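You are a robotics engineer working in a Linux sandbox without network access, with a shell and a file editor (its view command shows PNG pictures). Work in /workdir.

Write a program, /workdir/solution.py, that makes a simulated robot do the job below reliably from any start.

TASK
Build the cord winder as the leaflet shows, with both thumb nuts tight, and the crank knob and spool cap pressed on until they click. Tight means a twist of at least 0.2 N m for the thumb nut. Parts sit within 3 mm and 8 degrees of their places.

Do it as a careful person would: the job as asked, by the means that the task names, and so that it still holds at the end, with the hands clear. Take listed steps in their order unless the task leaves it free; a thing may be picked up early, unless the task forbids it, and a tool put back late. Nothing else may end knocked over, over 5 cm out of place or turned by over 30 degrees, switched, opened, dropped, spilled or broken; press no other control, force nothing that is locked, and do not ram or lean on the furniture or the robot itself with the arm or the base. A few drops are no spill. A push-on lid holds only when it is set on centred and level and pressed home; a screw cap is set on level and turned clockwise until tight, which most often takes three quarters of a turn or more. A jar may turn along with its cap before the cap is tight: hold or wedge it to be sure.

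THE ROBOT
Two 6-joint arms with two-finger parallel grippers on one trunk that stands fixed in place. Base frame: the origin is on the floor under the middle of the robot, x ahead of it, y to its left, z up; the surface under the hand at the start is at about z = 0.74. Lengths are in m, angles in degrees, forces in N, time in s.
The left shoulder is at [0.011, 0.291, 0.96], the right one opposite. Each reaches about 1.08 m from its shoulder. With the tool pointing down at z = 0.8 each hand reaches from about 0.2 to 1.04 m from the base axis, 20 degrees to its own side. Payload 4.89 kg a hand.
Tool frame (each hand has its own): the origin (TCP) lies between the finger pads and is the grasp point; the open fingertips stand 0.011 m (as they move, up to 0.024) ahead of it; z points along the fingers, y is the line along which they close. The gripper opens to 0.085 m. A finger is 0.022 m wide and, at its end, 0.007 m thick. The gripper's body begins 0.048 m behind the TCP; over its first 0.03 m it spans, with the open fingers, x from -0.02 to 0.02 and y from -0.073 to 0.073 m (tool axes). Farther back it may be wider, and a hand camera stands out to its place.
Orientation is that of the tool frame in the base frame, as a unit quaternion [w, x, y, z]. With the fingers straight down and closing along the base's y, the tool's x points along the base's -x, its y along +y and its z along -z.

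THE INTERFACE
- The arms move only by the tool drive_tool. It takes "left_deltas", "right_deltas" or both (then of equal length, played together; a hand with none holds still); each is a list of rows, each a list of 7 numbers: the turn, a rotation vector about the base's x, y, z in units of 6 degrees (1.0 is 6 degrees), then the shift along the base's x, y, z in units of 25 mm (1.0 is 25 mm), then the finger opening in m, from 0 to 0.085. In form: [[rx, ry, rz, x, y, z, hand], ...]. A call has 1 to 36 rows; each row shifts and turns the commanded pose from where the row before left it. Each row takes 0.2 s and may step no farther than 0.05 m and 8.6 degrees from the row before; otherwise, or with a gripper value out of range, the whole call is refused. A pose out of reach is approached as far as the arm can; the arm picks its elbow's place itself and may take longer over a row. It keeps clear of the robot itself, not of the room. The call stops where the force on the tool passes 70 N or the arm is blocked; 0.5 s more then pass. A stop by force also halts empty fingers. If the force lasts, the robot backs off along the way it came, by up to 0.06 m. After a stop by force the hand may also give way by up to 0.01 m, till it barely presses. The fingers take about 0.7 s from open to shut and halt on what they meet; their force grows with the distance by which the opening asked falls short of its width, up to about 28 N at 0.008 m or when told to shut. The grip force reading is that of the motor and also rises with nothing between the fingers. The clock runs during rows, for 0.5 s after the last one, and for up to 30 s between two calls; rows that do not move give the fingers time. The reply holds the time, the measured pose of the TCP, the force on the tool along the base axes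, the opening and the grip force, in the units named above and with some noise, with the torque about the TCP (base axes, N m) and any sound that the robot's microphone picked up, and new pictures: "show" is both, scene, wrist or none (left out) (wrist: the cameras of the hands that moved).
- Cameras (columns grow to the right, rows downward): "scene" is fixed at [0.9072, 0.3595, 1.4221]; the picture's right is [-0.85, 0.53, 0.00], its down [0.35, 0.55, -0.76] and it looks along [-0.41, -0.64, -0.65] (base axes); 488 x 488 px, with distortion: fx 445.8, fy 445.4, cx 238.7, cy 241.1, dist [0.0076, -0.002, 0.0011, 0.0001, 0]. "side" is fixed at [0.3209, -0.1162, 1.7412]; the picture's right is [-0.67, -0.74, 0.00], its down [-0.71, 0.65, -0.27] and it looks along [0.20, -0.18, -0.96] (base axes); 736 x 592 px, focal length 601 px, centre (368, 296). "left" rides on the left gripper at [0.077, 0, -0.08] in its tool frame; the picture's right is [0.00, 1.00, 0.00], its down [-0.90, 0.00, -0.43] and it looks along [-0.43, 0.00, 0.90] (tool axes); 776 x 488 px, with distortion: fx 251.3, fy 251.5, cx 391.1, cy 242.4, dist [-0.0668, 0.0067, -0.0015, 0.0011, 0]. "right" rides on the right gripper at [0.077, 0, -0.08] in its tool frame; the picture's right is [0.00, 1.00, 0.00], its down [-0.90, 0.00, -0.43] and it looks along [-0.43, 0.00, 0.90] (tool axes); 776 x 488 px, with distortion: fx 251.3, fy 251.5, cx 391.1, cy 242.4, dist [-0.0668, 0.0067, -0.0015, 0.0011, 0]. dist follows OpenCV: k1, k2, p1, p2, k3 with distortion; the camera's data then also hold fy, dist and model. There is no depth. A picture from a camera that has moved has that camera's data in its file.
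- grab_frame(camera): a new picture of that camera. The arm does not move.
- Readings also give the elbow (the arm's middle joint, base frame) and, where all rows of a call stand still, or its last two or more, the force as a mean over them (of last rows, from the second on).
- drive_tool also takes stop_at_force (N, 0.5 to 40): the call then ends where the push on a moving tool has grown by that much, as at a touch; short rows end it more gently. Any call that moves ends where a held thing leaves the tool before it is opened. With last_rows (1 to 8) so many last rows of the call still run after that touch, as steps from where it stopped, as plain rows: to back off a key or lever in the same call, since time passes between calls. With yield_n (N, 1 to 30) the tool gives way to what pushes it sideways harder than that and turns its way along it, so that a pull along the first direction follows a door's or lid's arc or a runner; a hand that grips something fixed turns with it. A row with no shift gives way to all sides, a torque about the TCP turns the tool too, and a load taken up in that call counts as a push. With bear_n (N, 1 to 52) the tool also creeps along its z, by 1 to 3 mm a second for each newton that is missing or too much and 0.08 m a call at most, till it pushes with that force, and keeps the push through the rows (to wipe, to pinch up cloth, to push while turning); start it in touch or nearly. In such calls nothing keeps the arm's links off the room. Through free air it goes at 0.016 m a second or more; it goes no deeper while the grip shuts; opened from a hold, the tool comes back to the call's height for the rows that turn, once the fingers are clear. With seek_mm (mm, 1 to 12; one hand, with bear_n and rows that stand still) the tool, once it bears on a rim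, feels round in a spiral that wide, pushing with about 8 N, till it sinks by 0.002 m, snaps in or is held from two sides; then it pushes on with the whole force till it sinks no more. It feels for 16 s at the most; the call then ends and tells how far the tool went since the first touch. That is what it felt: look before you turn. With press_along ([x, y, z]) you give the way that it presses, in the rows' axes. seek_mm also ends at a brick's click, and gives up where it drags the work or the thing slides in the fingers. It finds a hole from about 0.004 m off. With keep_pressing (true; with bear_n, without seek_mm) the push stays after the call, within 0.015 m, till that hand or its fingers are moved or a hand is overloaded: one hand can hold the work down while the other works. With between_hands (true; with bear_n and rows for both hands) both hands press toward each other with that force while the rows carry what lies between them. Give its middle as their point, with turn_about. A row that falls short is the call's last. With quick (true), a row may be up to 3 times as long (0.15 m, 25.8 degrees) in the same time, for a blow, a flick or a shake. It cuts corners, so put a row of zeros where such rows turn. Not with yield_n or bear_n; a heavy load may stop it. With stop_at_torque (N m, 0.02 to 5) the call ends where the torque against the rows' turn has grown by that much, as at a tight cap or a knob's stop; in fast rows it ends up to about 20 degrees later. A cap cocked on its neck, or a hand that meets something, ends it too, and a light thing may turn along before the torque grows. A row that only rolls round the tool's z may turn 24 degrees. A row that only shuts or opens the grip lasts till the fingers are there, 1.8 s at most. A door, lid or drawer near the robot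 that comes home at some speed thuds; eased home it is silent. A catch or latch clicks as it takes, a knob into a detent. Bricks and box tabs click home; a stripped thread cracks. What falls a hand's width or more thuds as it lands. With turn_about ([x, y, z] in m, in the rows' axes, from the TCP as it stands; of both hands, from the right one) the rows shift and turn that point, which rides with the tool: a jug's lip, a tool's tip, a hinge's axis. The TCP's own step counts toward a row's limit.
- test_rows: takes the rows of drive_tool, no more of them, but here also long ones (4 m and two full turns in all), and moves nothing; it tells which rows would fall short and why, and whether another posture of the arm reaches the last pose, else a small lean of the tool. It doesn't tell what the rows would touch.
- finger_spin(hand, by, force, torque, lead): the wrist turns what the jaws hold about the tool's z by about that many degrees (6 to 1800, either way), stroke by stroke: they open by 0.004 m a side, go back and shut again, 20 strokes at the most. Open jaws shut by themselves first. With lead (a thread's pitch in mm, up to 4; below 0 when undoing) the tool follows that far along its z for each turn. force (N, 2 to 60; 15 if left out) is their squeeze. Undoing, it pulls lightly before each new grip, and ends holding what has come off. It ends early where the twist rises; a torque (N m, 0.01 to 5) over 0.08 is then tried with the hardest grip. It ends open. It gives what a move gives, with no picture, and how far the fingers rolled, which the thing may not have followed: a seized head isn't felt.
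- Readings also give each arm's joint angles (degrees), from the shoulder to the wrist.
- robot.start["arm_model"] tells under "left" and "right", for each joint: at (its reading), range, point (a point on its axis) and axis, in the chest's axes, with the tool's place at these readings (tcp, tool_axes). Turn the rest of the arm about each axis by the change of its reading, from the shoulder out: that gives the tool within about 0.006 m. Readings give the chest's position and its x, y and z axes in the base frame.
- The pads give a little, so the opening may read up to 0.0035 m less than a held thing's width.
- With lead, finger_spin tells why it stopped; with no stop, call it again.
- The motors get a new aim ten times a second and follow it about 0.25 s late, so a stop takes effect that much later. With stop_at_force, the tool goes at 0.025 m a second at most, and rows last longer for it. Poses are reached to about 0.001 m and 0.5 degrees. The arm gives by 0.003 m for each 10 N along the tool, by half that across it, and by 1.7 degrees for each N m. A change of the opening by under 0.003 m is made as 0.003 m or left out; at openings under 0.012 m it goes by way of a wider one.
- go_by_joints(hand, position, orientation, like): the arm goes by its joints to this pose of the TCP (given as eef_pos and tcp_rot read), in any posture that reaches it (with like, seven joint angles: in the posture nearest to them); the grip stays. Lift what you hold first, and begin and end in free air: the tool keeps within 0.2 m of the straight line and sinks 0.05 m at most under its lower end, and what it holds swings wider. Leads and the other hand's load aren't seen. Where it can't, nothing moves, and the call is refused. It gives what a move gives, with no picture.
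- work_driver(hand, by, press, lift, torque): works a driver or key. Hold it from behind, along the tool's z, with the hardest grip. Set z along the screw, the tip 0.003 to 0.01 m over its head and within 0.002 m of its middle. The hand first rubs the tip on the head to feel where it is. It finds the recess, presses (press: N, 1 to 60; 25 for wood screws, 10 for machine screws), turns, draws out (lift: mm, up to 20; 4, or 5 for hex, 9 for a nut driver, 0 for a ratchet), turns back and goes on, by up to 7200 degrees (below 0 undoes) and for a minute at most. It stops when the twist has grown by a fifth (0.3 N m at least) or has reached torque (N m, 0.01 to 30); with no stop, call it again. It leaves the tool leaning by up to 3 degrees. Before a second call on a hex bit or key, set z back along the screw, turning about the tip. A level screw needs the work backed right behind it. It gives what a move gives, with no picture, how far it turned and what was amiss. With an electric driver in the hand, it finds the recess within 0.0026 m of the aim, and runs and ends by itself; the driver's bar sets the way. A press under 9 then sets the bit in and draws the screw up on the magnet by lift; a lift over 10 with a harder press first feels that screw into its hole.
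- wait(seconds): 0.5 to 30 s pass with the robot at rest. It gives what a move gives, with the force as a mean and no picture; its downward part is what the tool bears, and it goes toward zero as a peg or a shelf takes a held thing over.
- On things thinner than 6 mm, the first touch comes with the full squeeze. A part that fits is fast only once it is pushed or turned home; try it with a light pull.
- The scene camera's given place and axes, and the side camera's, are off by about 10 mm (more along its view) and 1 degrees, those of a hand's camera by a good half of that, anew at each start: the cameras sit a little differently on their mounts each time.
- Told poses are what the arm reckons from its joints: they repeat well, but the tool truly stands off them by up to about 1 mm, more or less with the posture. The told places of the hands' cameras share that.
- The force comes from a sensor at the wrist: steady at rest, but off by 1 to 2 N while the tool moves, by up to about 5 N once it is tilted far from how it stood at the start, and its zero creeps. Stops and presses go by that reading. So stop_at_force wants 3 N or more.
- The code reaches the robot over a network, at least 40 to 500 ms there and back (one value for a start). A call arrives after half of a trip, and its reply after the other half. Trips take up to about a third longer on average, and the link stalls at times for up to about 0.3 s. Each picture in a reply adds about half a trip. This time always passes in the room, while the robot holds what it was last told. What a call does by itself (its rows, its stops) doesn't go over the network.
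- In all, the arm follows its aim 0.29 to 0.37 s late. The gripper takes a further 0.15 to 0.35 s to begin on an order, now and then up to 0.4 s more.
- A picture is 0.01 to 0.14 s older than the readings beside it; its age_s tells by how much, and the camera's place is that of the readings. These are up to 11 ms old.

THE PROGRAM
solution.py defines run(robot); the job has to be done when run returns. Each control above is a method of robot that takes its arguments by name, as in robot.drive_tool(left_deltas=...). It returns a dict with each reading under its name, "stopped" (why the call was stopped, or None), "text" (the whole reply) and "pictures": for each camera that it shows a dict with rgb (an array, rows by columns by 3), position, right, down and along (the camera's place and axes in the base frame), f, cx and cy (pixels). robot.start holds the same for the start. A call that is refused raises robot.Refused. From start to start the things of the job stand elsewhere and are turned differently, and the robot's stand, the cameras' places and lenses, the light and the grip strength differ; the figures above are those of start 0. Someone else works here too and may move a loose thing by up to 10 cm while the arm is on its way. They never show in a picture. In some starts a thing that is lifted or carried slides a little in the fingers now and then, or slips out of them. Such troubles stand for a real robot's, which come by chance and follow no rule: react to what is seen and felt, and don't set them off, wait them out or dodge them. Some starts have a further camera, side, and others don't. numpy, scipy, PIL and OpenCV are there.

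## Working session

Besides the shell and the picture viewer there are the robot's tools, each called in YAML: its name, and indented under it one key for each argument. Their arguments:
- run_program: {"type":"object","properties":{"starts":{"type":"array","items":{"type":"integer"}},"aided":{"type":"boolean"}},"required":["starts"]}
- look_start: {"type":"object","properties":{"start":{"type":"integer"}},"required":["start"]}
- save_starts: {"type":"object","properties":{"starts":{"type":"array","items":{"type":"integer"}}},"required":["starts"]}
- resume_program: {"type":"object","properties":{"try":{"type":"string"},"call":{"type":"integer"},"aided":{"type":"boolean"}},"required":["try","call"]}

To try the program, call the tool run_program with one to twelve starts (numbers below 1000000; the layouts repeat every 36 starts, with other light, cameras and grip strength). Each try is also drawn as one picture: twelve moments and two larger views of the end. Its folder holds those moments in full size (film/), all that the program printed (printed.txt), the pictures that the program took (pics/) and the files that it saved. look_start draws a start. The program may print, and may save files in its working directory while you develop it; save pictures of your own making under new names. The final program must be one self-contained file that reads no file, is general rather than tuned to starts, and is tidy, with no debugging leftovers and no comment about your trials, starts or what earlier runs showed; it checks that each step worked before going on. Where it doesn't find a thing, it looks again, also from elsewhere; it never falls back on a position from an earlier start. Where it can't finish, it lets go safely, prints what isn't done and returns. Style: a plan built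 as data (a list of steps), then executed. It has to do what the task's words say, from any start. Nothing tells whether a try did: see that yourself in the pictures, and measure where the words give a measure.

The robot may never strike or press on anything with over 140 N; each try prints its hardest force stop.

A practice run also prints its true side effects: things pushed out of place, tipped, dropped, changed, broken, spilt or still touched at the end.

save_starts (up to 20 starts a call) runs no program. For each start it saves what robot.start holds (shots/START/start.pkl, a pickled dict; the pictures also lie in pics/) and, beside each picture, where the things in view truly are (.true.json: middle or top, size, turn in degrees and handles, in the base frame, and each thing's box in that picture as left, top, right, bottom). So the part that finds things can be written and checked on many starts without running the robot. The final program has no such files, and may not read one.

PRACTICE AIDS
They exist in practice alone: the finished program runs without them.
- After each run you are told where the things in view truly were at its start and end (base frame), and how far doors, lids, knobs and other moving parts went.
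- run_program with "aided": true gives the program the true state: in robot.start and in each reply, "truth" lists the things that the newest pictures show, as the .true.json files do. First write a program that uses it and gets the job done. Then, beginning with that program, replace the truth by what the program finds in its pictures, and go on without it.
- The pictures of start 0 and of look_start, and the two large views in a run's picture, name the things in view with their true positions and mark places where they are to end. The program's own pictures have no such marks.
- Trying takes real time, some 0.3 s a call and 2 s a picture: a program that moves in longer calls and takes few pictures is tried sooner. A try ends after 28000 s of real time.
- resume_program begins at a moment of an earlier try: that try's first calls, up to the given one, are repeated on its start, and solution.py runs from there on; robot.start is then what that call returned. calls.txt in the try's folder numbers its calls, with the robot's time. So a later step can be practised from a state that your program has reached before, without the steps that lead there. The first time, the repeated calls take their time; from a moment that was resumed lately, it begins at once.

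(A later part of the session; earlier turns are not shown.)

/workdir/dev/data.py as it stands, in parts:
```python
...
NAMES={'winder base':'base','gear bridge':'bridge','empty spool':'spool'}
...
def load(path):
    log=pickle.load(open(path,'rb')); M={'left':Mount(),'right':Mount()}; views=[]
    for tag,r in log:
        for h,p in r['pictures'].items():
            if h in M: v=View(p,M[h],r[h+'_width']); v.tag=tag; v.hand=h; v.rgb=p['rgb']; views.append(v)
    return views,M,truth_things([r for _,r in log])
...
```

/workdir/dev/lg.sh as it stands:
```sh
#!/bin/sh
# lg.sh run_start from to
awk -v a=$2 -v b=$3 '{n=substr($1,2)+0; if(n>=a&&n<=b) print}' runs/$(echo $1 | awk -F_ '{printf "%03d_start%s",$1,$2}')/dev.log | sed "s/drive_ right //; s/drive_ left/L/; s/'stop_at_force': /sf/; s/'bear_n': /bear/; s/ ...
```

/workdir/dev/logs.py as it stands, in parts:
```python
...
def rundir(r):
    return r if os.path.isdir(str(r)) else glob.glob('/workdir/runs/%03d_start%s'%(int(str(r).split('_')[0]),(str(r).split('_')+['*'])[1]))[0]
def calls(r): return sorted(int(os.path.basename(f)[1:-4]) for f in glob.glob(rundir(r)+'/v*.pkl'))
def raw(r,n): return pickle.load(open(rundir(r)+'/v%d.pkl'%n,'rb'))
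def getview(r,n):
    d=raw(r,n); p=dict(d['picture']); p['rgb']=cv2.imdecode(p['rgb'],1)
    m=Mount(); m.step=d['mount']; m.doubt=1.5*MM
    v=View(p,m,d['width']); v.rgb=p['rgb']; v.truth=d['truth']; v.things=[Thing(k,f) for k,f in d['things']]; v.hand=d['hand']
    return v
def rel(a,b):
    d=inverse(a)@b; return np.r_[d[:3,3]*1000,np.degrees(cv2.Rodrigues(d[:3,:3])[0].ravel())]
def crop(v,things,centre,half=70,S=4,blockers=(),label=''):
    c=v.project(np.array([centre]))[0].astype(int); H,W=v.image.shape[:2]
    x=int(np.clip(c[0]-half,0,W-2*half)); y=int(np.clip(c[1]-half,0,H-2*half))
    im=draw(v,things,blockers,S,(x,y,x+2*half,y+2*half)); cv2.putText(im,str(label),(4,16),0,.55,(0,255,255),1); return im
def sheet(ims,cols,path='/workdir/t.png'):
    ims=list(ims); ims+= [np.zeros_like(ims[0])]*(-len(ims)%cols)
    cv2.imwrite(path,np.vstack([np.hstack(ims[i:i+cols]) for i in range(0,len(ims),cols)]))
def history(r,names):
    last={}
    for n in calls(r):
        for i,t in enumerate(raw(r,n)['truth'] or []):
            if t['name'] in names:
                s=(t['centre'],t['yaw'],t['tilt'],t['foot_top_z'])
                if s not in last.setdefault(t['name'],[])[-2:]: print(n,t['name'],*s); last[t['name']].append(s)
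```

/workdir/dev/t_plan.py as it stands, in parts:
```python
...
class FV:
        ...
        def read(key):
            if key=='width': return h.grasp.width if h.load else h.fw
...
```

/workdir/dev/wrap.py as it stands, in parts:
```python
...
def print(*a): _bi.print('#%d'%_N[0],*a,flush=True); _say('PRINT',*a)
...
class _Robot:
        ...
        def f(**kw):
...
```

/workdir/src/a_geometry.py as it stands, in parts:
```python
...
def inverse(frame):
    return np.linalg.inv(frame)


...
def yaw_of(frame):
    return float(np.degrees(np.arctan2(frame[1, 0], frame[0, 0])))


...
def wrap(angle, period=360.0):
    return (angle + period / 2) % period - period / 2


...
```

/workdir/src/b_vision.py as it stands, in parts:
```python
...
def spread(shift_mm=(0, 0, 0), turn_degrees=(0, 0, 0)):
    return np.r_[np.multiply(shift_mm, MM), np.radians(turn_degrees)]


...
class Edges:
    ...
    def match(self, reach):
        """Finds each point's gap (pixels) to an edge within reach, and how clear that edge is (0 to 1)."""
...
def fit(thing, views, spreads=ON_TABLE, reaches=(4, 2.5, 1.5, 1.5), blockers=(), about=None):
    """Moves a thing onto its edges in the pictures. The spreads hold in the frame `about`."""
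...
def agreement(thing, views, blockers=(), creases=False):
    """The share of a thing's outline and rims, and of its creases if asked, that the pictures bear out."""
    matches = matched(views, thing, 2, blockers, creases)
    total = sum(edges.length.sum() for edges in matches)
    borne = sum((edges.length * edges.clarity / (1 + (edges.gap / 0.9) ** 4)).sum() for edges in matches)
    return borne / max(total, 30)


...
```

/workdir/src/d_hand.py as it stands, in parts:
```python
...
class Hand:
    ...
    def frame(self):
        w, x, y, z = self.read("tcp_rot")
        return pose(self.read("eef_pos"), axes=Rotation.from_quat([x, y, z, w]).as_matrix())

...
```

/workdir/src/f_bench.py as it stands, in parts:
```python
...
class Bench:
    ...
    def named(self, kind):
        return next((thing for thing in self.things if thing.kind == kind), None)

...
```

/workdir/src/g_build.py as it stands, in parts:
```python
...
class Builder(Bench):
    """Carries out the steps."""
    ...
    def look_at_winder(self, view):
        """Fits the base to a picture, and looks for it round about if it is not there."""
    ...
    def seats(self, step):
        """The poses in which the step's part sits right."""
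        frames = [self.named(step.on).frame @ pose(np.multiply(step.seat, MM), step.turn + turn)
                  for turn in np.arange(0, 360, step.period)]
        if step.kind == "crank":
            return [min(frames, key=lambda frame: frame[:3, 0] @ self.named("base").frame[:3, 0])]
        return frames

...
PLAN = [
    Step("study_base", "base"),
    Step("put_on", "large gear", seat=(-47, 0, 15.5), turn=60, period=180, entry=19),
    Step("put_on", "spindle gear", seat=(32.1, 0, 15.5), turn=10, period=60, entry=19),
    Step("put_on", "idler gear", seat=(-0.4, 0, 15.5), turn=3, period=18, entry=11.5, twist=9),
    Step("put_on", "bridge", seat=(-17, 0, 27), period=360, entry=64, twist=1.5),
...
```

```bash
cd /workdir; for a in "6 238 253" "9 196 224" "16 234 248"; do set -- $a; echo "== $1"; dev/lg.sh 15_$1 $2 $3 | grep -v "grasp\|recog"; done; python - <<'E'
exec(open('/workdir/dev/logs.py').read())
for r in ('15_6','15_9','15_16'):
    print(r); history(r,['crank','crank knob'])
E
```

```text
== 6
#238 t670 {sf6} [ 820.2 -380.1 770.2] F [-0.3 0.2 0. ] w42.4 
#239 t672 held crank knob w18.9 [ 0.2 -0. 0.2 -0. -0.1 -0.2]
#240 t676 base [0.7 0.6 0. ] 0.88
#240 t676 hold [-0.1 0.1 0. 0. -0. 0. ] 0.79
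#241 t678 base [ 0.1 -0.3 0. ] 0.85
#241 t678 hold [-0. 0.1 0. 0. -0. 0. ] 0.76
#243 t681 {sf4} [792.7 -94.7 832.2] F [ 0.1 0.7 -0.1] w18.9 
#244 t683 {bear4} [792.6 -94.6 826.8] F [-0.1 0.1 0.3] w18.9 
#244 t683 lowered [ 0.5 0.2 3.5 -0. 0. 0.3]
#245 t686 {sf28} [793.1 -94. 822.3] F [-1.5 1. 11.6] w18.9 
#250 t698 {sf36} [792.9 -94.1 843.1] F [-2.2 -0.2 22.2] w0.0 heard: snap
#252 t700 base [-0. -0.2 -0. ] 0.89
#252 t700 PRINT crank knob: the crank knob does not sit in its place
== 9
#198 t583 {sf6} [ 516.6 -307.7 770.1] F [ 0.6 -0.8 0.5] w42.5 
#199 t585 held crank knob w18.7 [ 0.1 -0.4 0.2 -0.1 0.1 0.3]
#200 t588 base [ 0.1 -0.4 -0. ] 0.88
#200 t588 hold [-0.1 0.1 -0. -0. 0. 0.1] 0.74
#201 t590 base [-0.3 0.3 0. ] 0.86
#201 t590 hold [ 0.1 0.1 -0. 0. -0. -0. ] 0.76
#203 t593 {sf4} [ 640.7 -274.5 835.8] F [1.1 0.3 0.7] w18.7 row 7: force 
#204 t595 {bear4} [ 640.6 -274.3 833.7] F [ 0.7 -0.2 0.6] w18.7 
#204 t595 lowered [ 0.5 0.5 10.4 0.1 -0. 0.1]
#205 t598 {sf28} [ 641. -274.1 821.4] F [-2.4 -0.4 15.4] w18.7 heard: snap
#208 t603 base [ 0. 0. -0.] 0.88
#208 t603 PRINT crank knob: the crank knob does not sit in its place
#211 t614 {sf6} [ 640.4 -273.3 823.3] F [-0.1 -0.9 0.6] w42.5 
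#212 t616 held crank knob w19.1 [ 0.2 1.3 -0.2 0.1 -0.2 1.2]
#213 t619 base [-0.1 -0.2 -0. ] 0.89
#213 t619 hold [-0. -0. -0. -0. -0. 0.] 0.54
#214 t620 base [-0. -0.1 0. ] 0.87
#214 t620 hold [-0. 0.1 0. -0. -0. 0.1] 0.50
#216 t624 {sf4} [ 642. -276.7 835.8] F [ 0.7 -0.3 0.6] w19.1 row 7: force 
#217 t626 {bear4} [ 642.2 -276.6 835.5] F [ 0.1 -0.1 4. ] w19.1 
#217 t626 lowered [ 0.2 -0.3 11.8 -0.2 0.1 0.2]
#218 t630 {sf28} [ 641.8 -273.5 819.3] F [-2.5 9.3 13.2] w18.7 
#223 t642 {sf36} [ 642.4 -275.2 832.2] F [ 0.1 -0.2 0.4] w0.0 
#223 t642 PRINT crank knob: the crank knob did not click
== 16
#235 t657 {sf6} [ 816.2 -481.8 770.5] F [-0.6 -0.5 0.2] w42.4 
#236 t660 held crank knob w18.4 [-0.2 0.6 0.2 0.1 -0. 0.1]
#237 t663 base [ 0.6 -0.6 -0. ] 0.92
#237 t663 hold [-0. -0. -0. -0. -0. 0.1] 0.84
#238 t665 base [-0. 0.1 -0. ] 0.91
#238 t665 hold [ 0. 0. 0. -0. -0. 0.1] 0.88
#240 t668 {sf4} [ 760.7 -163.4 837.8] F [-0.2 -0.5 1.1] w18.4 row 6: force 
#241 t669 {bear4} [ 760.5 -163.4 837.8] F [-0.6 0.2 3.7] w18.4 
#241 t669 lowered [ 0.2 -0.5 14.4 -0.2 0.1 0.2]
#242 t672 {sf28} [ 762. -162.8 837.8] F [ 0.3 -0.1 3.7] w18.4 row 11: force 
#247 t684 {sf36} [ 759.9 -162.3 832.3] F [-0.5 -0.2 0.1] w0.0 
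#247 t684 PRINT crank knob: the crank knob did not click
15_6
4 crank [0.831, -0.553, 0.755] -123.0 0 [0.74, 0.77]
4 crank knob [0.82, -0.381, 0.754] 54.0 0 [0.74, 0.768]
219 crank [0.795, -0.113, 0.837] 99.0 0 [0.822, 0.852]
220 crank [0.803, -0.113, 0.814] 77.0 0 [0.799, 0.829]
234 crank [0.796, -0.114, 0.794] 102.0 0 [0.779, 0.809]
239 crank knob [0.821, -0.38, 0.754] 54.0 0 [0.74, 0.768]
240 crank knob [0.793, -0.095, 0.853] 67.0 0 [0.839, 0.867]
241 crank knob [0.793, -0.095, 0.83] 67.0 0 [0.816, 0.844]
252 crank [0.797, -0.114, 0.794] 98.0 3 [0.777, 0.81]
252 crank knob [0.794, -0.094, 0.806] 65.0 3 [0.791, 0.82]
258 crank [0.798, -0.113, 0.793] 97.0 3 [0.777, 0.81]
258 crank knob [0.795, -0.093, 0.805] 64.0 3 [0.791, 0.82]
259 crank [0.756, 0.016, 0.76] 137.0 3 [0.743, 0.777]
259 crank knob [0.741, 0.03, 0.772] 104.0 3 [0.757, 0.787]
264 crank [0.754, 0.016, 0.755] 140.0 0 [0.74, 0.77]
264 crank knob [0.739, 0.029, 0.768] 107.0 0 [0.754, 0.782]
267 crank [0.761, 0.022, 0.755] 161.0 1 [0.74, 0.771]
267 crank knob [0.742, 0.028, 0.768] 129.0 1 [0.754, 0.782]
268 crank [0.759, 0.017, 0.765] 142.0 15 [0.742, 0.787]
268 crank knob [0.747, 0.028, 0.783] 109.0 15 [0.766, 0.8]
273 crank [0.759, 0.013, 0.755] 142.0 0 [0.74, 0.77]
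273 crank knob [0.743, 0.025, 0.768] 109.0 0 [0.754, 0.782]
276 crank [0.759, 0.013, 0.755] 141.0 0 [0.74, 0.77]
276 crank knob [0.744, 0.026, 0.768] 107.0 0 [0.754, 0.782]
277 crank [0.757, 0.022, 0.774] 160.0 0 [0.759, 0.789]
277 crank knob [0.739, 0.028, 0.788] 127.0 0 [0.774, 0.802]
285 crank [0.757, 0.022, 0.755] 161.0 0 [0.74, 0.77]
285 crank knob [0.739, 0.028, 0.768] 127.0 0 [0.754, 0.782]
15_9
4 crank [0.684, -0.664, 0.755] 151.0 0 [0.74, 0.77]
4 crank knob [0.517, -0.308, 0.754] 154.0 0 [0.74, 0.768]
183 crank [0.684, -0.664, 0.755] 150.0 0 [0.74, 0.77]
184 crank [0.637, -0.293, 0.837] 78.0 0 [0.822, 0.852]
185 crank [0.633, -0.294, 0.815] 92.0 0 [0.799, 0.83]
194 crank [0.637, -0.293, 0.794] 79.0 3 [0.777, 0.81]
200 crank knob [0.641, -0.275, 0.853] 171.0 0 [0.839, 0.867]
201 crank knob [0.641, -0.275, 0.83] 171.0 0 [0.816, 0.844]
208 crank [0.637, -0.293, 0.794] 78.0 3 [0.777, 0.81]
208 crank knob [0.641, -0.274, 0.806] 171.0 3 [0.791, 0.82]
212 crank knob [0.641, -0.274, 0.806] 170.0 3 [0.791, 0.82]
213 crank [0.633, -0.295, 0.84] 67.0 3 [0.823, 0.856]
213 crank knob [0.641, -0.277, 0.852] 160.0 3 [0.837, 0.866]
214 crank [0.634, -0.295, 0.817] 65.0 3 [0.8, 0.833]
214 crank knob [0.642, -0.277, 0.829] 157.0 3 [0.814, 0.843]
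225 crank [0.62, -0.287, 0.789] 23.0 73 [0.771, 0.806]
225 crank knob [0.633, -0.267, 0.794] 94.0 73 [0.78, 0.808]
15_16
4 crank [0.575, -0.452, 0.755] -98.0 0 [0.74, 0.77]
4 crank knob [0.816, -0.481, 0.754] -121.0 0 [0.74, 0.768]
220 crank [0.579, -0.455, 0.755] -93.0 0 [0.74, 0.77]
221 crank [0.758, -0.179, 0.837] 101.0 0 [0.822, 0.852]
222 crank [0.758, -0.183, 0.815] 100.0 0 [0.799, 0.83]
231 crank [0.757, -0.181, 0.794] 100.0 3 [0.777, 0.81]
237 crank knob [0.76, -0.162, 0.853] -101.0 0 [0.838, 0.867]
238 crank knob [0.76, -0.163, 0.83] -102.0 0 [0.816, 0.844]
251 crank [0.757, -0.181, 0.794] 99.0 3 [0.777, 0.81]
251 crank knob [0.827, -0.178, 0.749] -131.0 90 [0.738, 0.761]
```

```bash
cd /workdir; dev/lg.sh 15_16 221 232 | grep -v "grasp\|recog"; cat > dev/yaws.py <<'E'
exec(open('/workdir/dev/logs.py').read())
import re
def yaws(r,kind,period,stepkinds):
    rd=rundir(r); out=[]; cur=None; steps={}
    for l in open(rd+'/dev.log'):
        m=re.match(r'#(\d+) t\d+ STEP \w+ (.*) cpu',l)
        if m: steps[int(m[1])]=m[2]
    last=None
    for n in calls(rd):
        d=raw(rd,n); st=[v for k,v in steps.items() if k<n]
        if not st or st[-1] not in stepkinds: continue
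        t=[t for t in d['truth'] if NAMES.get(t['name'],t['name'])==kind]; f=[f for k,f in d['things'] if k==kind]
        if t and f:
            e=round(wrap(yaw_of(f[0])-t[0]['yaw'],period))
            if last is None or abs(e-last)>1: out.append('%s#%d:%d'%(st[-1][:2],n,e)); last=e
    print(os.path.basename(rd)[4:],kind,*out)
for r in sys.argv[1:]: yaws(r,'large gear',60,('large gear','spindle gear','idler gear','bridge','crank','crank knob'))
for r in sys.argv[1:]: yaws(r,'spindle gear',60,('spindle gear','idler gear','bridge','spool','spool cap'))
for r in sys.argv[1:]: yaws(r,'spool',60,('spool','spool cap'))
E
python dev/yaws.py runs/015_start*; grep -c wiggle runs/015_*/dev.log | tr '\n' ' '
```

```text
#221 t628 base [ 1. -0.6 -0.1] 0.87
#221 t628 hold [-0. 0.1 -0. -0. -0. 0.8] 0.60
#222 t630 base [-0.5 0. 0.1] 0.84
#222 t630 hold [-0. -0. -0. -0. -0. 0.2] 0.58
#224 t634 {sf4} [ 762. -199.9 812.5] F [ 0.3 -0.2 -0.8] w23.5 row 8: force 
#225 t638 {bear4} [ 761.8 -200.2 803.4] F [-0.7 -0.5 3.9] w23.5 
#225 t638 wiggle (0.0005, 8.333333333333332) sank 9.1
#226 t639 {sf4} [ 761.8 -200.2 803.5] F [-0.1 -0.2 0.9] w23.5 row 4: force 
#227 t640 {bear4} [ 761.9 -200.2 803.4] F [-1.5 -0.5 5.9] w23.5 
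#227 t640 lowered [-0.1 0. -0.4 0.1 0.1 -0. ]
#228 t642 {sf12} [ 761.9 -200.2 803.4] F [-1.2 -0.7 4.2] w23.5 
#231 t646 base [ 0.2 -0.1 -0. ] 0.86
#231 t646 confirmed crank 0.48 yaw -179.8
#231 t646 STEP press_on crank knob cpu 37
start1 large gear la#23:-18 la#24:14 la#35:-5 la#38:-20 la#39:-5
start14 large gear la#21:-10 la#22:4 la#25:27 la#26:6
start16 large gear la#21:13 la#22:-5 la#25:3 la#26:-6 cr#231:-9
start21 large gear la#21:-24 la#22:4 cr#220:2 cr#289:7 cr#294:-2 cr#300:-5
start22 large gear la#21:4 la#22:0 la#25:30 la#26:0
start25 large gear la#23:14 la#24:6 la#27:4 la#40:9 la#41:-5 la#44:9 la#45:-5 cr#251:-3 cr#298:-6
start26 large gear la#21:4 la#22:-1 la#25:-29 la#26:0
start28 large gear la#21:22 la#22:8 la#31:-5 la#34:21 la#35:-5
start3 large gear la#21:0 la#25:24 la#26:-21 la#29:-9 la#30:-12 la#31:-3 la#33:-10 la#34:-8 la#35:-4 la#37:-2 la#38:30 la#39:-20 la#40:5 la#41:-7 la#42:28 la#43:14 la#44:-16 la#46:-29 la#47:28 la#48:23 la#49:-6 la#50:-14 la#51:9 la#52:7 la#53:-3 la#54:9 la#61:28 la#62:2 la#63:6 la#64:3 la#65:-5 la#66:-26 la#67:5
start32 large gear la#21:18 la#22:0 la#25:11 la#26:0 cr#216:-12 cr#225:3
start6 large gear la#21:9 la#22:-4 la#32:0 sp#36:-4 id#79:-11 cr#220:28 cr#234:9
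start9 large gear la#21:4 la#22:0 la#25:-19 la#26:0 cr#185:15 cr#194:-4
start1 spindle gear sp#47:1 sp#51:6 sp#52:-1
start14 spindle gear sp#36:0 sp#40:21 sp#47:0 sp#51:-23 sp#52:0
start16 spindle gear sp#34:29 sp#35:0 sp#38:7 sp#39:-1
start21 spindle gear sp#36:29 sp#37:-1 sp#39:1 sp#40:30 sp#47:-8 sp#48:-1 sp#253:-18 sp#261:0
start22 spindle gear sp#34:0 sp#38:-23 sp#39:0
start25 spindle gear sp#53:0 sp#57:12 sp#58:1 sp#257:-5 sp#263:-2
start26 spindle gear sp#34:30 sp#35:0 sp#38:5 sp#39:1
start28 spindle gear sp#45:0 sp#49:-17 sp#50:-2 id#62:1
start3 spindle gear
start32 spindle gear sp#35:-29 sp#36:0 sp#39:-4 sp#40:0 id#49:3 sp#240:-19 sp#254:18 sp#262:6
start6 spindle gear sp#36:0 sp#40:-19 sp#47:1 sp#51:22 sp#52:1 id#79:-5
start9 spindle gear sp#36:0 sp#40:30 sp#41:-2 id#52:-5
start1 spool
start14 spool
start16 spool
start21 spool sp#248:-23 sp#249:2 sp#250:0 sp#251:2 sp#252:-14 sp#253:15 sp#261:1
start22 spool
start25 spool sp#252:2 sp#253:0 sp#256:21 sp#257:5 sp#263:1
start26 spool sp#204:1 sp#205:3 sp#206:1 sp#208:28 sp#209:-1
start28 spool
start3 spool
start32 spool sp#240:18 sp#241:-5 sp#242:-2 sp#244:17 sp#249:-3 sp#250:-1 sp#253:13 sp#254:25 sp#262:0
start6 spool
start9 spool
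runs/015_start1/dev.log:3 runs/015_start14/dev.log:1 runs/015_start16/dev.log:2 runs/015_start21/dev.log:6 runs/015_start22/dev.log:5 runs/015_start25/dev.log:3 runs/015_start26/dev.log:7 runs/015_start28/dev.log:3 runs/015_start3/dev.log:0 runs/015_start32/dev.log:10 runs/015_start6/dev.log:11 runs/015_start9/dev.log:4 
```

```bash
cd /workdir; dev/lg.sh 15_16 215 220; for a in "14 118 146" "22 50 63"; do set -- $a; echo "== $1"; dev/lg.sh 15_$1 $2 $3 170| grep -v "grasp\|recog\|sf4"; done; python - <<'E'
exec(open('/workdir/dev/logs.py').read())
ims=[]
def add(r,n,kind,half=70,S=3,nxt=None):
    v=getview(r,n); ts=[t for t in v.things if t.kind==kind]; t=min(ts,key=lambda t:np.linalg.norm(t.middle-v.tool[:3,3]))
    ims.append(crop(v,[t],t.middle,half,S,v.things,label='%s #%d'%(r,n)))
for n in (217,219,220,221): add('15_16',n,'crank')
add('15_16',71,'bridge',210,1); add('15_26',244,'cord guide'); add('15_32',289,'cord guide'); add('15_32',116,'thumb nut')
add('15_28',127,'thumb nut'); add('15_22',53,'idler gear'); add('15_6',252,'crank knob'); add('15_32',328,'cord guide')
sheet(ims,4)
E
```

```text
#215 t604 base [-1.2 -0.3 -0.1] 0.79
#215 t604 confirmed thumb nut 0.68 yaw 30.9
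#215 t604 STEP put_on crank cpu 35
#216 t606 grasp crank right lean 10 roll 124
#217 t609 recognise crank True [-0.5 -0.3 -0.6] 0.81
#217 t609 grasp crank right lean 0 roll -52
#219 t620 {sf6} [ 578.2 -436.2 764.5] F [0.2 0.1 0.2] w48.3 
#220 t622 held crank w23.5 [ 2.3 1.7 0.4 -0.2 0.1 -4.2]
== 14
#119 t354 base [ 0.3 0.3 -0.1] 0.43
#122 t365 finger right {'hand': 'right', 'by': 80.0, 'force': 40, 'torque': 0.33, 'lead': 1.0} [ 795.8 -317.6 802. ] F [ 0.3 -1. 0.6] w39.2 fingers rolled: 80.0|strokes: 
#123 t369 base [-0.2 -0.2 -0. ] 0.43
#125 t379 finger right {'hand': 'right', 'by': 80.0, 'force': 40, 'torque': 0.33, 'lead': 1.0} [ 795.8 -317.8 803.6] F [ 0.9 -1.1 0.1] w39.6 fingers rolled: 80.0|strokes:
#126 t382 base [-0.1 -0.1 0. ] 0.45
#128 t392 finger right {'hand': 'right', 'by': 80.0, 'force': 40, 'torque': 0.33, 'lead': 1.0} [ 795.6 -318.4 803.3] F [ 1. -1. -0.2] w39.2 fingers rolled: 80.0|strokes: 
#129 t396 base [-0.1 0.2 -0. ] 0.45
#131 t407 finger right {'hand': 'right', 'by': 80.0, 'force': 40, 'torque': 0.33, 'lead': 1.0} [ 795.9 -317.9 803.2] F [ 0.6 -1.1 -0.1] w38.3 fingers rolled: 80.0|strokes
#132 t410 base [ 0.2 0.1 -0.1] 0.43
#134 t421 finger right {'hand': 'right', 'by': 80.0, 'force': 40, 'torque': 0.33, 'lead': 1.0} [ 795.9 -318. 803.2] F [ 0.8 -0.9 0.1] w38.3 fingers rolled: 80.0|strokes: 
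#135 t424 base [ 0.1 -0.1 -0. ] 0.45
#138 t436 finger right {'hand': 'right', 'by': 80.0, 'force': 40, 'torque': 0.33, 'lead': 1.0} [ 795.9 -318.2 803.3] F [ 0.4 -1. 0.3] w38.3 fingers rolled: 80.0|strokes: 
#138 t436 PRINT thumb nut: the nut does not get tight
#139 t437 arc [-131.8 -131.8]
#142 t448 {sf6} [ 791.6 -324.6 809.9] F [ 0.8 -0.6 0.6] w49.1 
#143 t449 held thumb nut w25.9 [-2.1 -0.2 0.2 0.3 -0. 1. ]
#144 t451 {} [ 794. -271. 831.6] F [ 0.8 -0.7 0.5] w0.0 row 4: the held thing left the tool 
#145 t452 PRINT thumb nut: the thumb nut slipped from the fingers
#146 t454 arc [ -19.8 -339.8]
#146 t454 PRINT thumb nut: no hand can get at the thumb nut
== 22
#51 t148 {sf6} [ 641.9 -213.9 762.9] F [-0.5 0.8 0.2] w67.6 
#52 t151 held idler gear w43.2 [ 0.4 0.5 0.1 -0. 0.1 0.2]
#53 t156 base [-0.7 -0.7 0. ] 0.69
#53 t156 hold [ 3.3 -2.9 4.1 -25.8 -25.6 0.6] 0.33
#54 t159 base [-0.7 -0.2 0. ] 0.69
#54 t159 hold [ 0.2 -0.4 0. 0. -0. -1.5] 0.32
#57 t166 {bear4} [ 742.8 -246.3 783.3] F [0.2 1.1 1.6] w42.9 
#57 t166 wiggle (0.0005, 3.0) sank -0.4
#59 t172 {bear4} [ 742.6 -246. 782.8] F [0.8 1.1 2.7] w42.9 
#59 t172 wiggle ((0.0011), (6.0)) sank -0.0
#61 t178 {bear4} [ 743.2 -245.9 782.6] F [0.5 1.6 3. ] w42.9 
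#61 t178 wiggle ((0.0017), 9) sank -0.2
#63 t183 {bear4} [ 742.4 -246. 782.9] F [0.4 1.3 2. ] w42.9 
#63 t183 wiggle ((0.0023), 9) sank -0.8
#63 t183 PRINT idler gear: the idler gear does not go down
#63 t183 PRINT idler gear: there is no room to set the idler gear down
#63 t183 PRINT idler gear: there is no room to set the idler gear down
#63 t183 PRINT idler gear: there is no room to set the idler gear down
#63 t183 PRINT idler gear: there is no room to set the idler gear down
#63 t183 PRINT Not done: put_on idler gear, put_on bridge, screw_on thumb nut, screw_on thumb nut, put_on crank, press_on crank knob, put_on spool, press_on spool cap, pu
#63 t183 Traceback (most recent call last):
```

View /workdir/t.png

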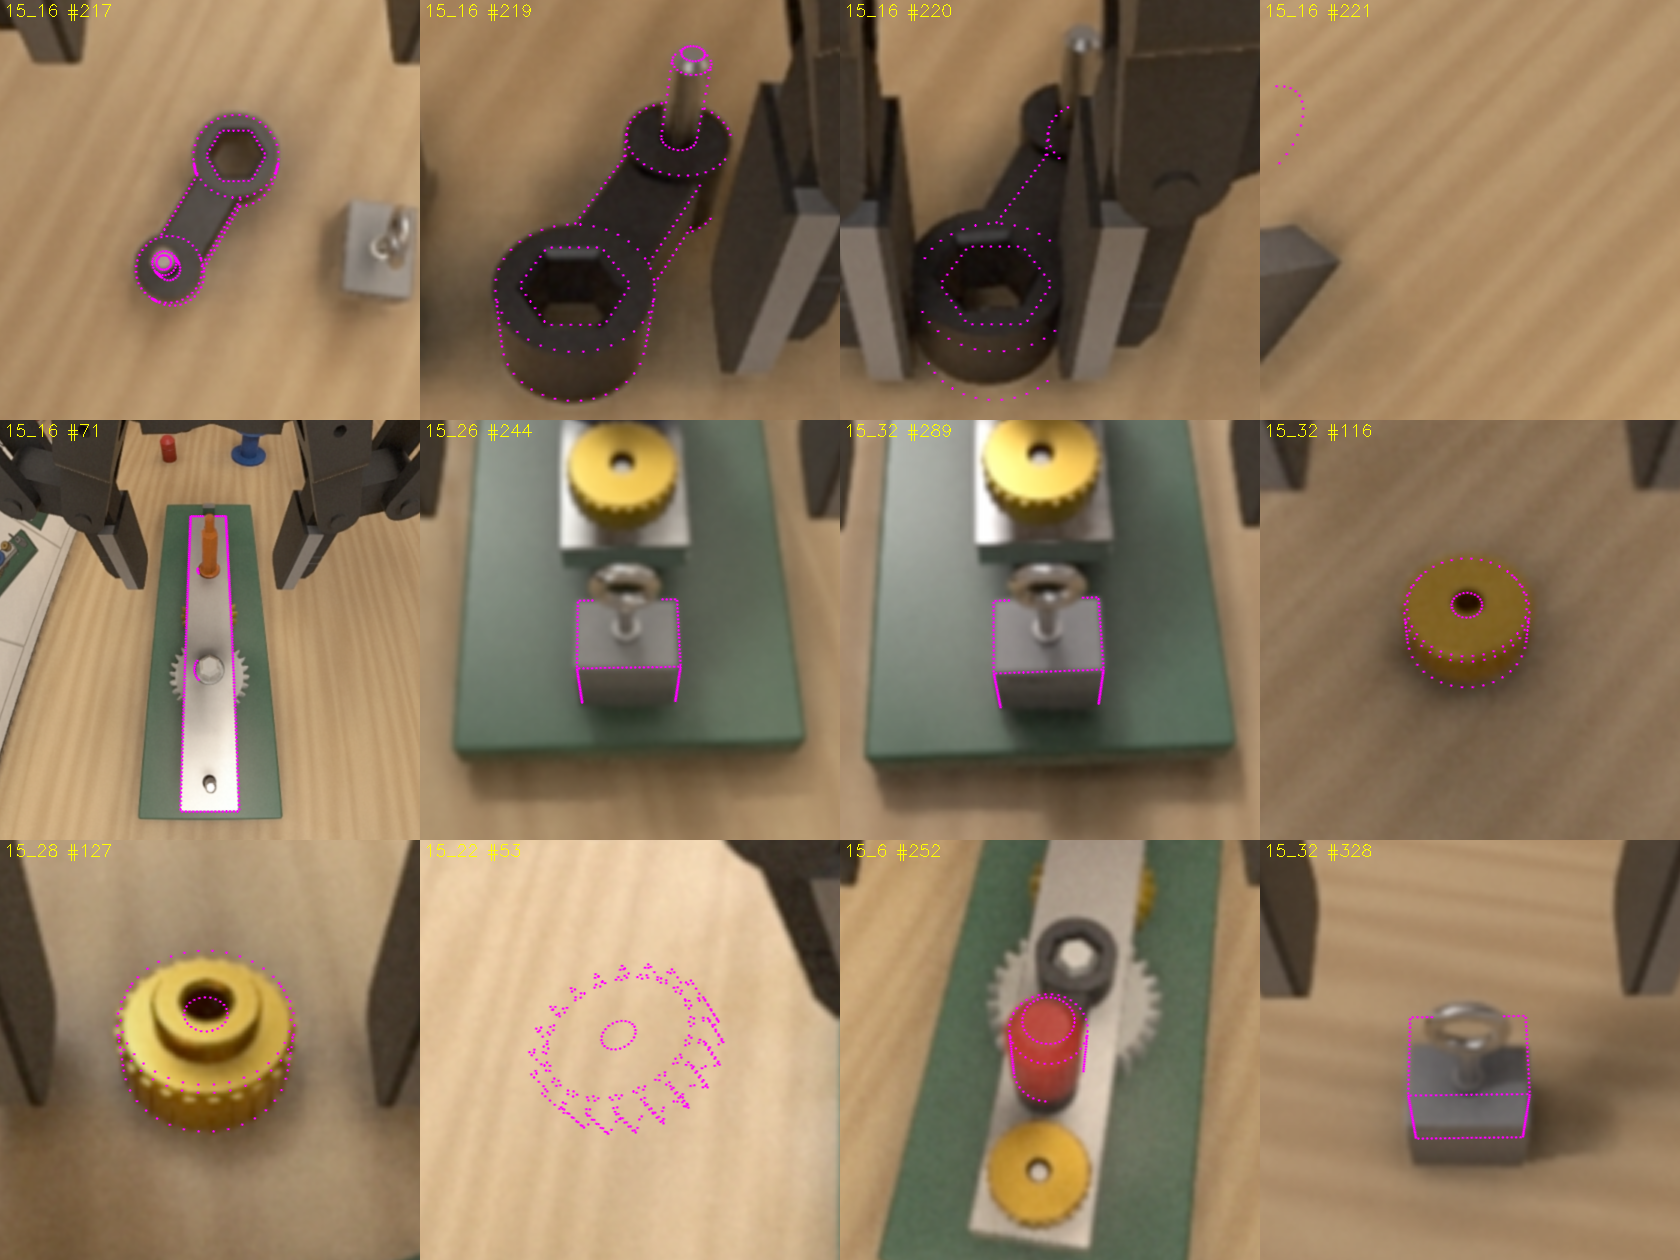

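```bash
cd /workdir; dev/lg.sh 15_14 88 119 | grep -v "grasp\|recog"; grep -h "finger" runs/015_*/dev.log | sed 's/.*} //' | cut -c1-170 | grep -v PRINT; python - <<'E'
exec(open('/workdir/dev/logs.py').read())
history('15_14',['thumb nut','winder base'])
for r,n,kind in (('15_16',71,'bridge'),('15_26',244,'cord guide'),('15_32',289,'cord guide'),('15_6',252,'crank knob'),('15_9',208,'crank knob')):
    v=getview(r,n); t=[t for t in v.things if t.kind==kind][0]; f=t.frame
    a0=agreement(t,[v],v.things),agreement(t,[v],v.things,True)
    fit(t,[v],spread((0,0,3),(0,0,5)),blockers=v.things); print(r,kind,np.round(a0,2),rel(f,t.frame),round(agreement(t,[v],v.things),2))
E
```

```text
#88 t248 base [ 0.4 -0.1 -0. ] 0.72
#88 t248 confirmed bridge 0.72 yaw 0.5
#88 t248 STEP screw_on thumb nut cpu 29
#89 t250 arc [ -19.7 -339.7]
#92 t259 {sf6} [ 700.6 -189.1 766.1] F [ 0.7 -0.2 0.8] w49.7 
#93 t262 held thumb nut w25.2 [ 0.3 0.3 0.2 0. 0.1 -0. ]
#94 t268 base [0.1 0.3 0.1] 0.47
#94 t268 hold [ 0.5 -0.1 -0. -0. -0. -0.1] 0.77
#95 t269 base [ 0.3 -0.1 -0.1] 0.44
#95 t269 hold [-0. 0. 0. 0. -0. 0.] 0.77
#97 t273 {sf4} [ 795.8 -318.5 808.6] F [ 1.2 -0.9 -0.8] w25.2 row 8: force 
#98 t274 {bear4} [ 795.8 -318.5 808.6] F [-1.5 -1.3 6.6] w25.2 
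#98 t274 lowered [-0.1 -0.1 5.4 -0.4 -0.1 0.1]
#99 t278 {bear4} [ 795.4 -318.5 808.3] F [4. 0.4 4. ] w24.8 
#101 t284 base [-0.2 0.1 0. ] 0.42
#117 t347 {'stop_at_torque': 0.09} [ 794.7 -318.3 802.5] F [-0.4 -0.9 -0.1] w25.6 row 9: the torque grew by the amount asked 
#119 t354 base [ 0.3 0.3 -0.1] 0.43
[ 811.1 -351.7  803.6] F [ 0.4 -0.2 -0.2] w38.3 the twist at the wrist rose to the torque asked for fingers rolled: 66.0|strokes: 2
[ 803.9 -164.7  803.5] F [-0.1 -0.5  0.1] w39.3 the twist at the wrist rose to the torque asked for fingers rolled: 59.0|strokes: 2
[ 795.8 -317.6  802. ] F [ 0.3 -1.   0.6] w39.2  fingers rolled: 80.0|strokes: 2
[ 795.8 -317.8  803.6] F [ 0.9 -1.1  0.1] w39.6  fingers rolled: 80.0|strokes: 2
[ 795.6 -318.4  803.3] F [ 1.  -1.  -0.2] w39.2  fingers rolled: 80.0|strokes: 2
[ 795.9 -317.9  803.2] F [ 0.6 -1.1 -0.1] w38.3  fingers rolled: 80.0|strokes: 2
[ 795.9 -318.   803.2] F [ 0.8 -0.9  0.1] w38.3  fingers rolled: 80.0|strokes: 2
[ 795.9 -318.2  803.3] F [ 0.4 -1.   0.3] w38.3  fingers rolled: 80.0|strokes: 2
[ 758.  -134.   803.4] F [-0.9  0.3 -0.6] w38.9 the twist at the wrist rose to the torque asked for fingers rolled: 29.0|strokes: 2
[ 762.8 -322.7  803. ] F [-0.3  0.1 -0.6] w38.1 the twist at the wrist rose to the torque asked for fingers rolled: 9.0|strokes: 2
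[ 787.3 -107.2  802.9] F [0.6 0.  0.1] w38.0 the twist at the wrist rose to the torque asked for fingers rolled: 18.0|strokes: 2
[ 788.3 -296.   804.2] F [-0.1 -0.1 -0.3] w38.4 the twist at the wrist rose to the torque asked for fingers rolled: 9.0|strokes: 2
[ 861.7 -134.3  803.4] F [-0.5  0.   0.6] w38.6 the twist at the wrist rose to the torque asked for fingers rolled: 8.0|strokes: 2
[ 853.4 -322.   804. ] F [ 0.  -0.4  0.6] w38.2 the twist at the wrist rose to the torque asked for fingers rolled: 9.0|strokes: 2
[ 482.5 -174.2  803.8] F [-0.2 -0.4 -0.2] w39.5 the twist at the wrist rose to the torque asked for fingers rolled: 18.0|strokes: 2
[ 442.6 -358.6  802.1] F [-0.3 -0.6 -0.6] w38.0 the twist at the wrist rose to the torque asked for fingers rolled: 8.0|strokes: 2
[ 829.5 -237.4  803.5] F [-0.8 -0.1 -1. ] w38.4 the twist at the wrist rose to the torque asked for fingers rolled: 35.0|strokes: 2
[ 828.8 -425.6  803.9] F [-0.3 -0.1 -0.8] w38.4 the twist at the wrist rose to the torque asked for fingers rolled: 9.0|strokes: 2
[787.  -69.3 802. ] F [ 0.   0.  -0.2] w38.4 the twist at the wrist rose to the torque asked for fingers rolled: 18.0|strokes: 2
[ 825.6 -250.9  804.3] F [ 0.  -0.1 -0.1] w39.7 the twist at the wrist rose to the torque asked for fingers rolled: 28.0|strokes: 2
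[ 645.2 -246.6  802. ] F [ 0.8 -0.5  0.1] w39.2 the twist at the wrist rose to the torque asked for fingers rolled: 39.0|strokes: 2
[ 608.7 -431.4  803.6] F [ 0.8  0.2 -0.1] w39.6 the twist at the wrist rose to the torque asked for fingers rolled: 50.0|strokes: 2
4 winder base [0.685, -0.313, 0.764] 177.0 0 [0.74, 0.789]
4 thumb nut [0.701, -0.189, 0.747] 43.0 0 [0.74, 0.755]
4 thumb nut [0.773, 0.118, 0.747] 173.0 0 [0.74, 0.755]
93 thumb nut [0.701, -0.189, 0.748] 43.0 1 [0.74, 0.755]
94 thumb nut [0.796, -0.319, 0.825] -158.0 0 [0.817, 0.833]
94 thumb nut [0.773, 0.118, 0.747] 173.0 0 [0.74, 0.755]
95 thumb nut [0.796, -0.318, 0.804] -158.0 1 [0.796, 0.812]
101 thumb nut [0.796, -0.318, 0.79] 82.0 0 [0.783, 0.798]
101 thumb nut [0.773, 0.118, 0.747] 173.0 0 [0.74, 0.755]
119 thumb nut [0.796, -0.318, 0.784] -171.0 0 [0.777, 0.792]
123 thumb nut [0.796, -0.318, 0.784] -179.0 0 [0.777, 0.792]
123 thumb nut [0.773, 0.118, 0.747] 173.0 0 [0.74, 0.755]
126 thumb nut [0.796, -0.319, 0.784] -180.0 0 [0.777, 0.792]
129 thumb nut [0.796, -0.319, 0.784] 180.0 0 [0.777, 0.792]
129 thumb nut [0.773, 0.118, 0.747] 173.0 0 [0.74, 0.755]
132 thumb nut [0.796, -0.319, 0.784] 179.0 0 [0.777, 0.792]
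135 thumb nut [0.796, -0.319, 0.784] 178.0 0 [0.777, 0.792]
135 thumb nut [0.773, 0.118, 0.747] 173.0 0 [0.74, 0.755]
144 winder base [0.685, -0.31, 0.764] 178.0 0 [0.74, 0.789]
144 thumb nut [0.796, -0.313, 0.784] 179.0 0 [0.777, 0.792]
15_16 bridge [0.8 0.8] [-0.  -0.  -1.  -0.  -0.  -0.2] 0.89
15_26 cord guide [0.6 0.6] [ 0.  -0.  -0.3  0.  -0.  -1.2] 0.6
15_32 cord guide [0.7 0.7] [-0.  -0.   0.   0.   0.  -0.9] 0.68
15_6 crank knob [0.5 0.3] [-0.   0.  -1.1 -0.   0.  -0.6] 0.51
15_9 crank knob [0.6 0.4] [ 0.   0.  -0.   0.   0.  -0.2] 0.61
```

```bash
cd /workdir; python - <<'E'
exec(open('/workdir/dev/logs.py').read())
for r,n,kind in (('15_16',71,'bridge'),('15_26',244,'cord guide'),('15_32',289,'cord guide'),('15_6',252,'crank knob'),('15_9',208,'crank knob')):
    v=getview(r,n); t=[t for t in v.things if t.kind==kind][0]; f=t.frame
    class Rb: start=pickle.load(open('/workdir/shots/0/start.pkl','rb'))
    b=Builder(Rb); b.things=v.things; base=b.named('base'); b.built=[x for x in b.things if x is not t and (x.frame[2,3]>.745 or x is base)]
    b.look_at_winder(v); step=[s for s in PLAN if s.kind==kind][0]
    seat=min(b.seats(step), key=lambda frame: abs(yaw_of(inverse(frame) @ t.frame))); t.frame=seat
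    a0=agreement(t,[v],v.things)
    fit(t,[v],spread((0,0,3),(0,0,5)),blockers=v.things); print(r,kind,rel(f,seat),round(a0,2),rel(seat,t.frame),round(agreement(t,[v],v.things),2))
E
dev/lg.sh 15_26 232 244;  dev/lg.sh 15_16 66 71
```

```text
15_16 bridge [-0.5 -0.6 -0.1 -0.   0.2 -0.1] 0.53 [ 0.   0.  -3.3  0.   0.  -0.4] 0.71
15_26 cord guide [ 3.4  0.3 -0.  -0.  -0.3  0.6] 0.49 [ 0.   0.  -7.2  0.   0.  -1.5] 0.55
15_32 cord guide [ 3.3  0.2 -0.3  0.1 -0.   0.2] 0.43 [ 0.   0.  -7.3  0.   0.  -1.2] 0.43
15_6 crank knob [-1.4 -0.7  1.   0.   0.3 -0.3] 0.18 [ 0.   0.  -2.9  0.   0.   0. ] 0.21
15_9 crank knob [-0.9 -0.5  1.9  0.1 -0.1 -0. ] 0.33 [ 0.  0. -3.  0.  0.  0.] 0.57
#232 t654 {sf6} [ 635.6 -504.7 768.4] F [-0.2 0.2 -0.3] w48.1 
#233 t656 held cord guide w23.9 [ 0.2 -0.3 -0.3 -0.1 0.1 -0.2]
#234 t659 base [-0.7 0.1 0.3] 0.47
#234 t659 hold [ 0.1 0. -0. 0. -0. 0.5] 0.46
#235 t661 base [-0.7 1.3 -0.7] 0.39
#235 t661 hold [ 0. -0. -0. 0. 0. 0.4] 0.52
#238 t666 {sf4} [ 434.4 -395.3 795.1] F [ 0. -0.7 -0.9] w23.9 row 6: force 
#239 t670 {bear4} [ 434.6 -395.1 782.9] F [-1.5 -3.1 1.1] w23.9 
#239 t670 wiggle (0.0005, 1.6666666666666665) sank 12.2
#240 t671 {sf4} [ 434.6 -395.2 782.5] F [ 0.2 -0.3 0.4] w23.9 row 2: force 
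#241 t673 {bear4} [ 434.7 -395.1 782.5] F [-2.5 -2.5 3. ] w23.9 
#241 t673 lowered [-0.4 -0.4 0.1 0. 0.3 -0.2]
#244 t678 base [-3. -0.6 0.4] 0.63
#244 t678 PRINT cord guide: the cord guide does not sit in its place
#67 t191 {sf4} [ 761.3 -228.9 791.5] F [-0.4 0.7 0.8] w32.1 row 36: force 
#68 t193 {bear4} [ 761.3 -228.8 791.5] F [-0.3 0.9 2.6] w32.1 
#68 t193 lowered [ 0.3 0.5 0.1 0. -0.2 0.1]
#71 t198 base [-0.2 -0.1 0. ] 0.89
#71 t198 PRINT bridge: the bridge does not sit in its place
```

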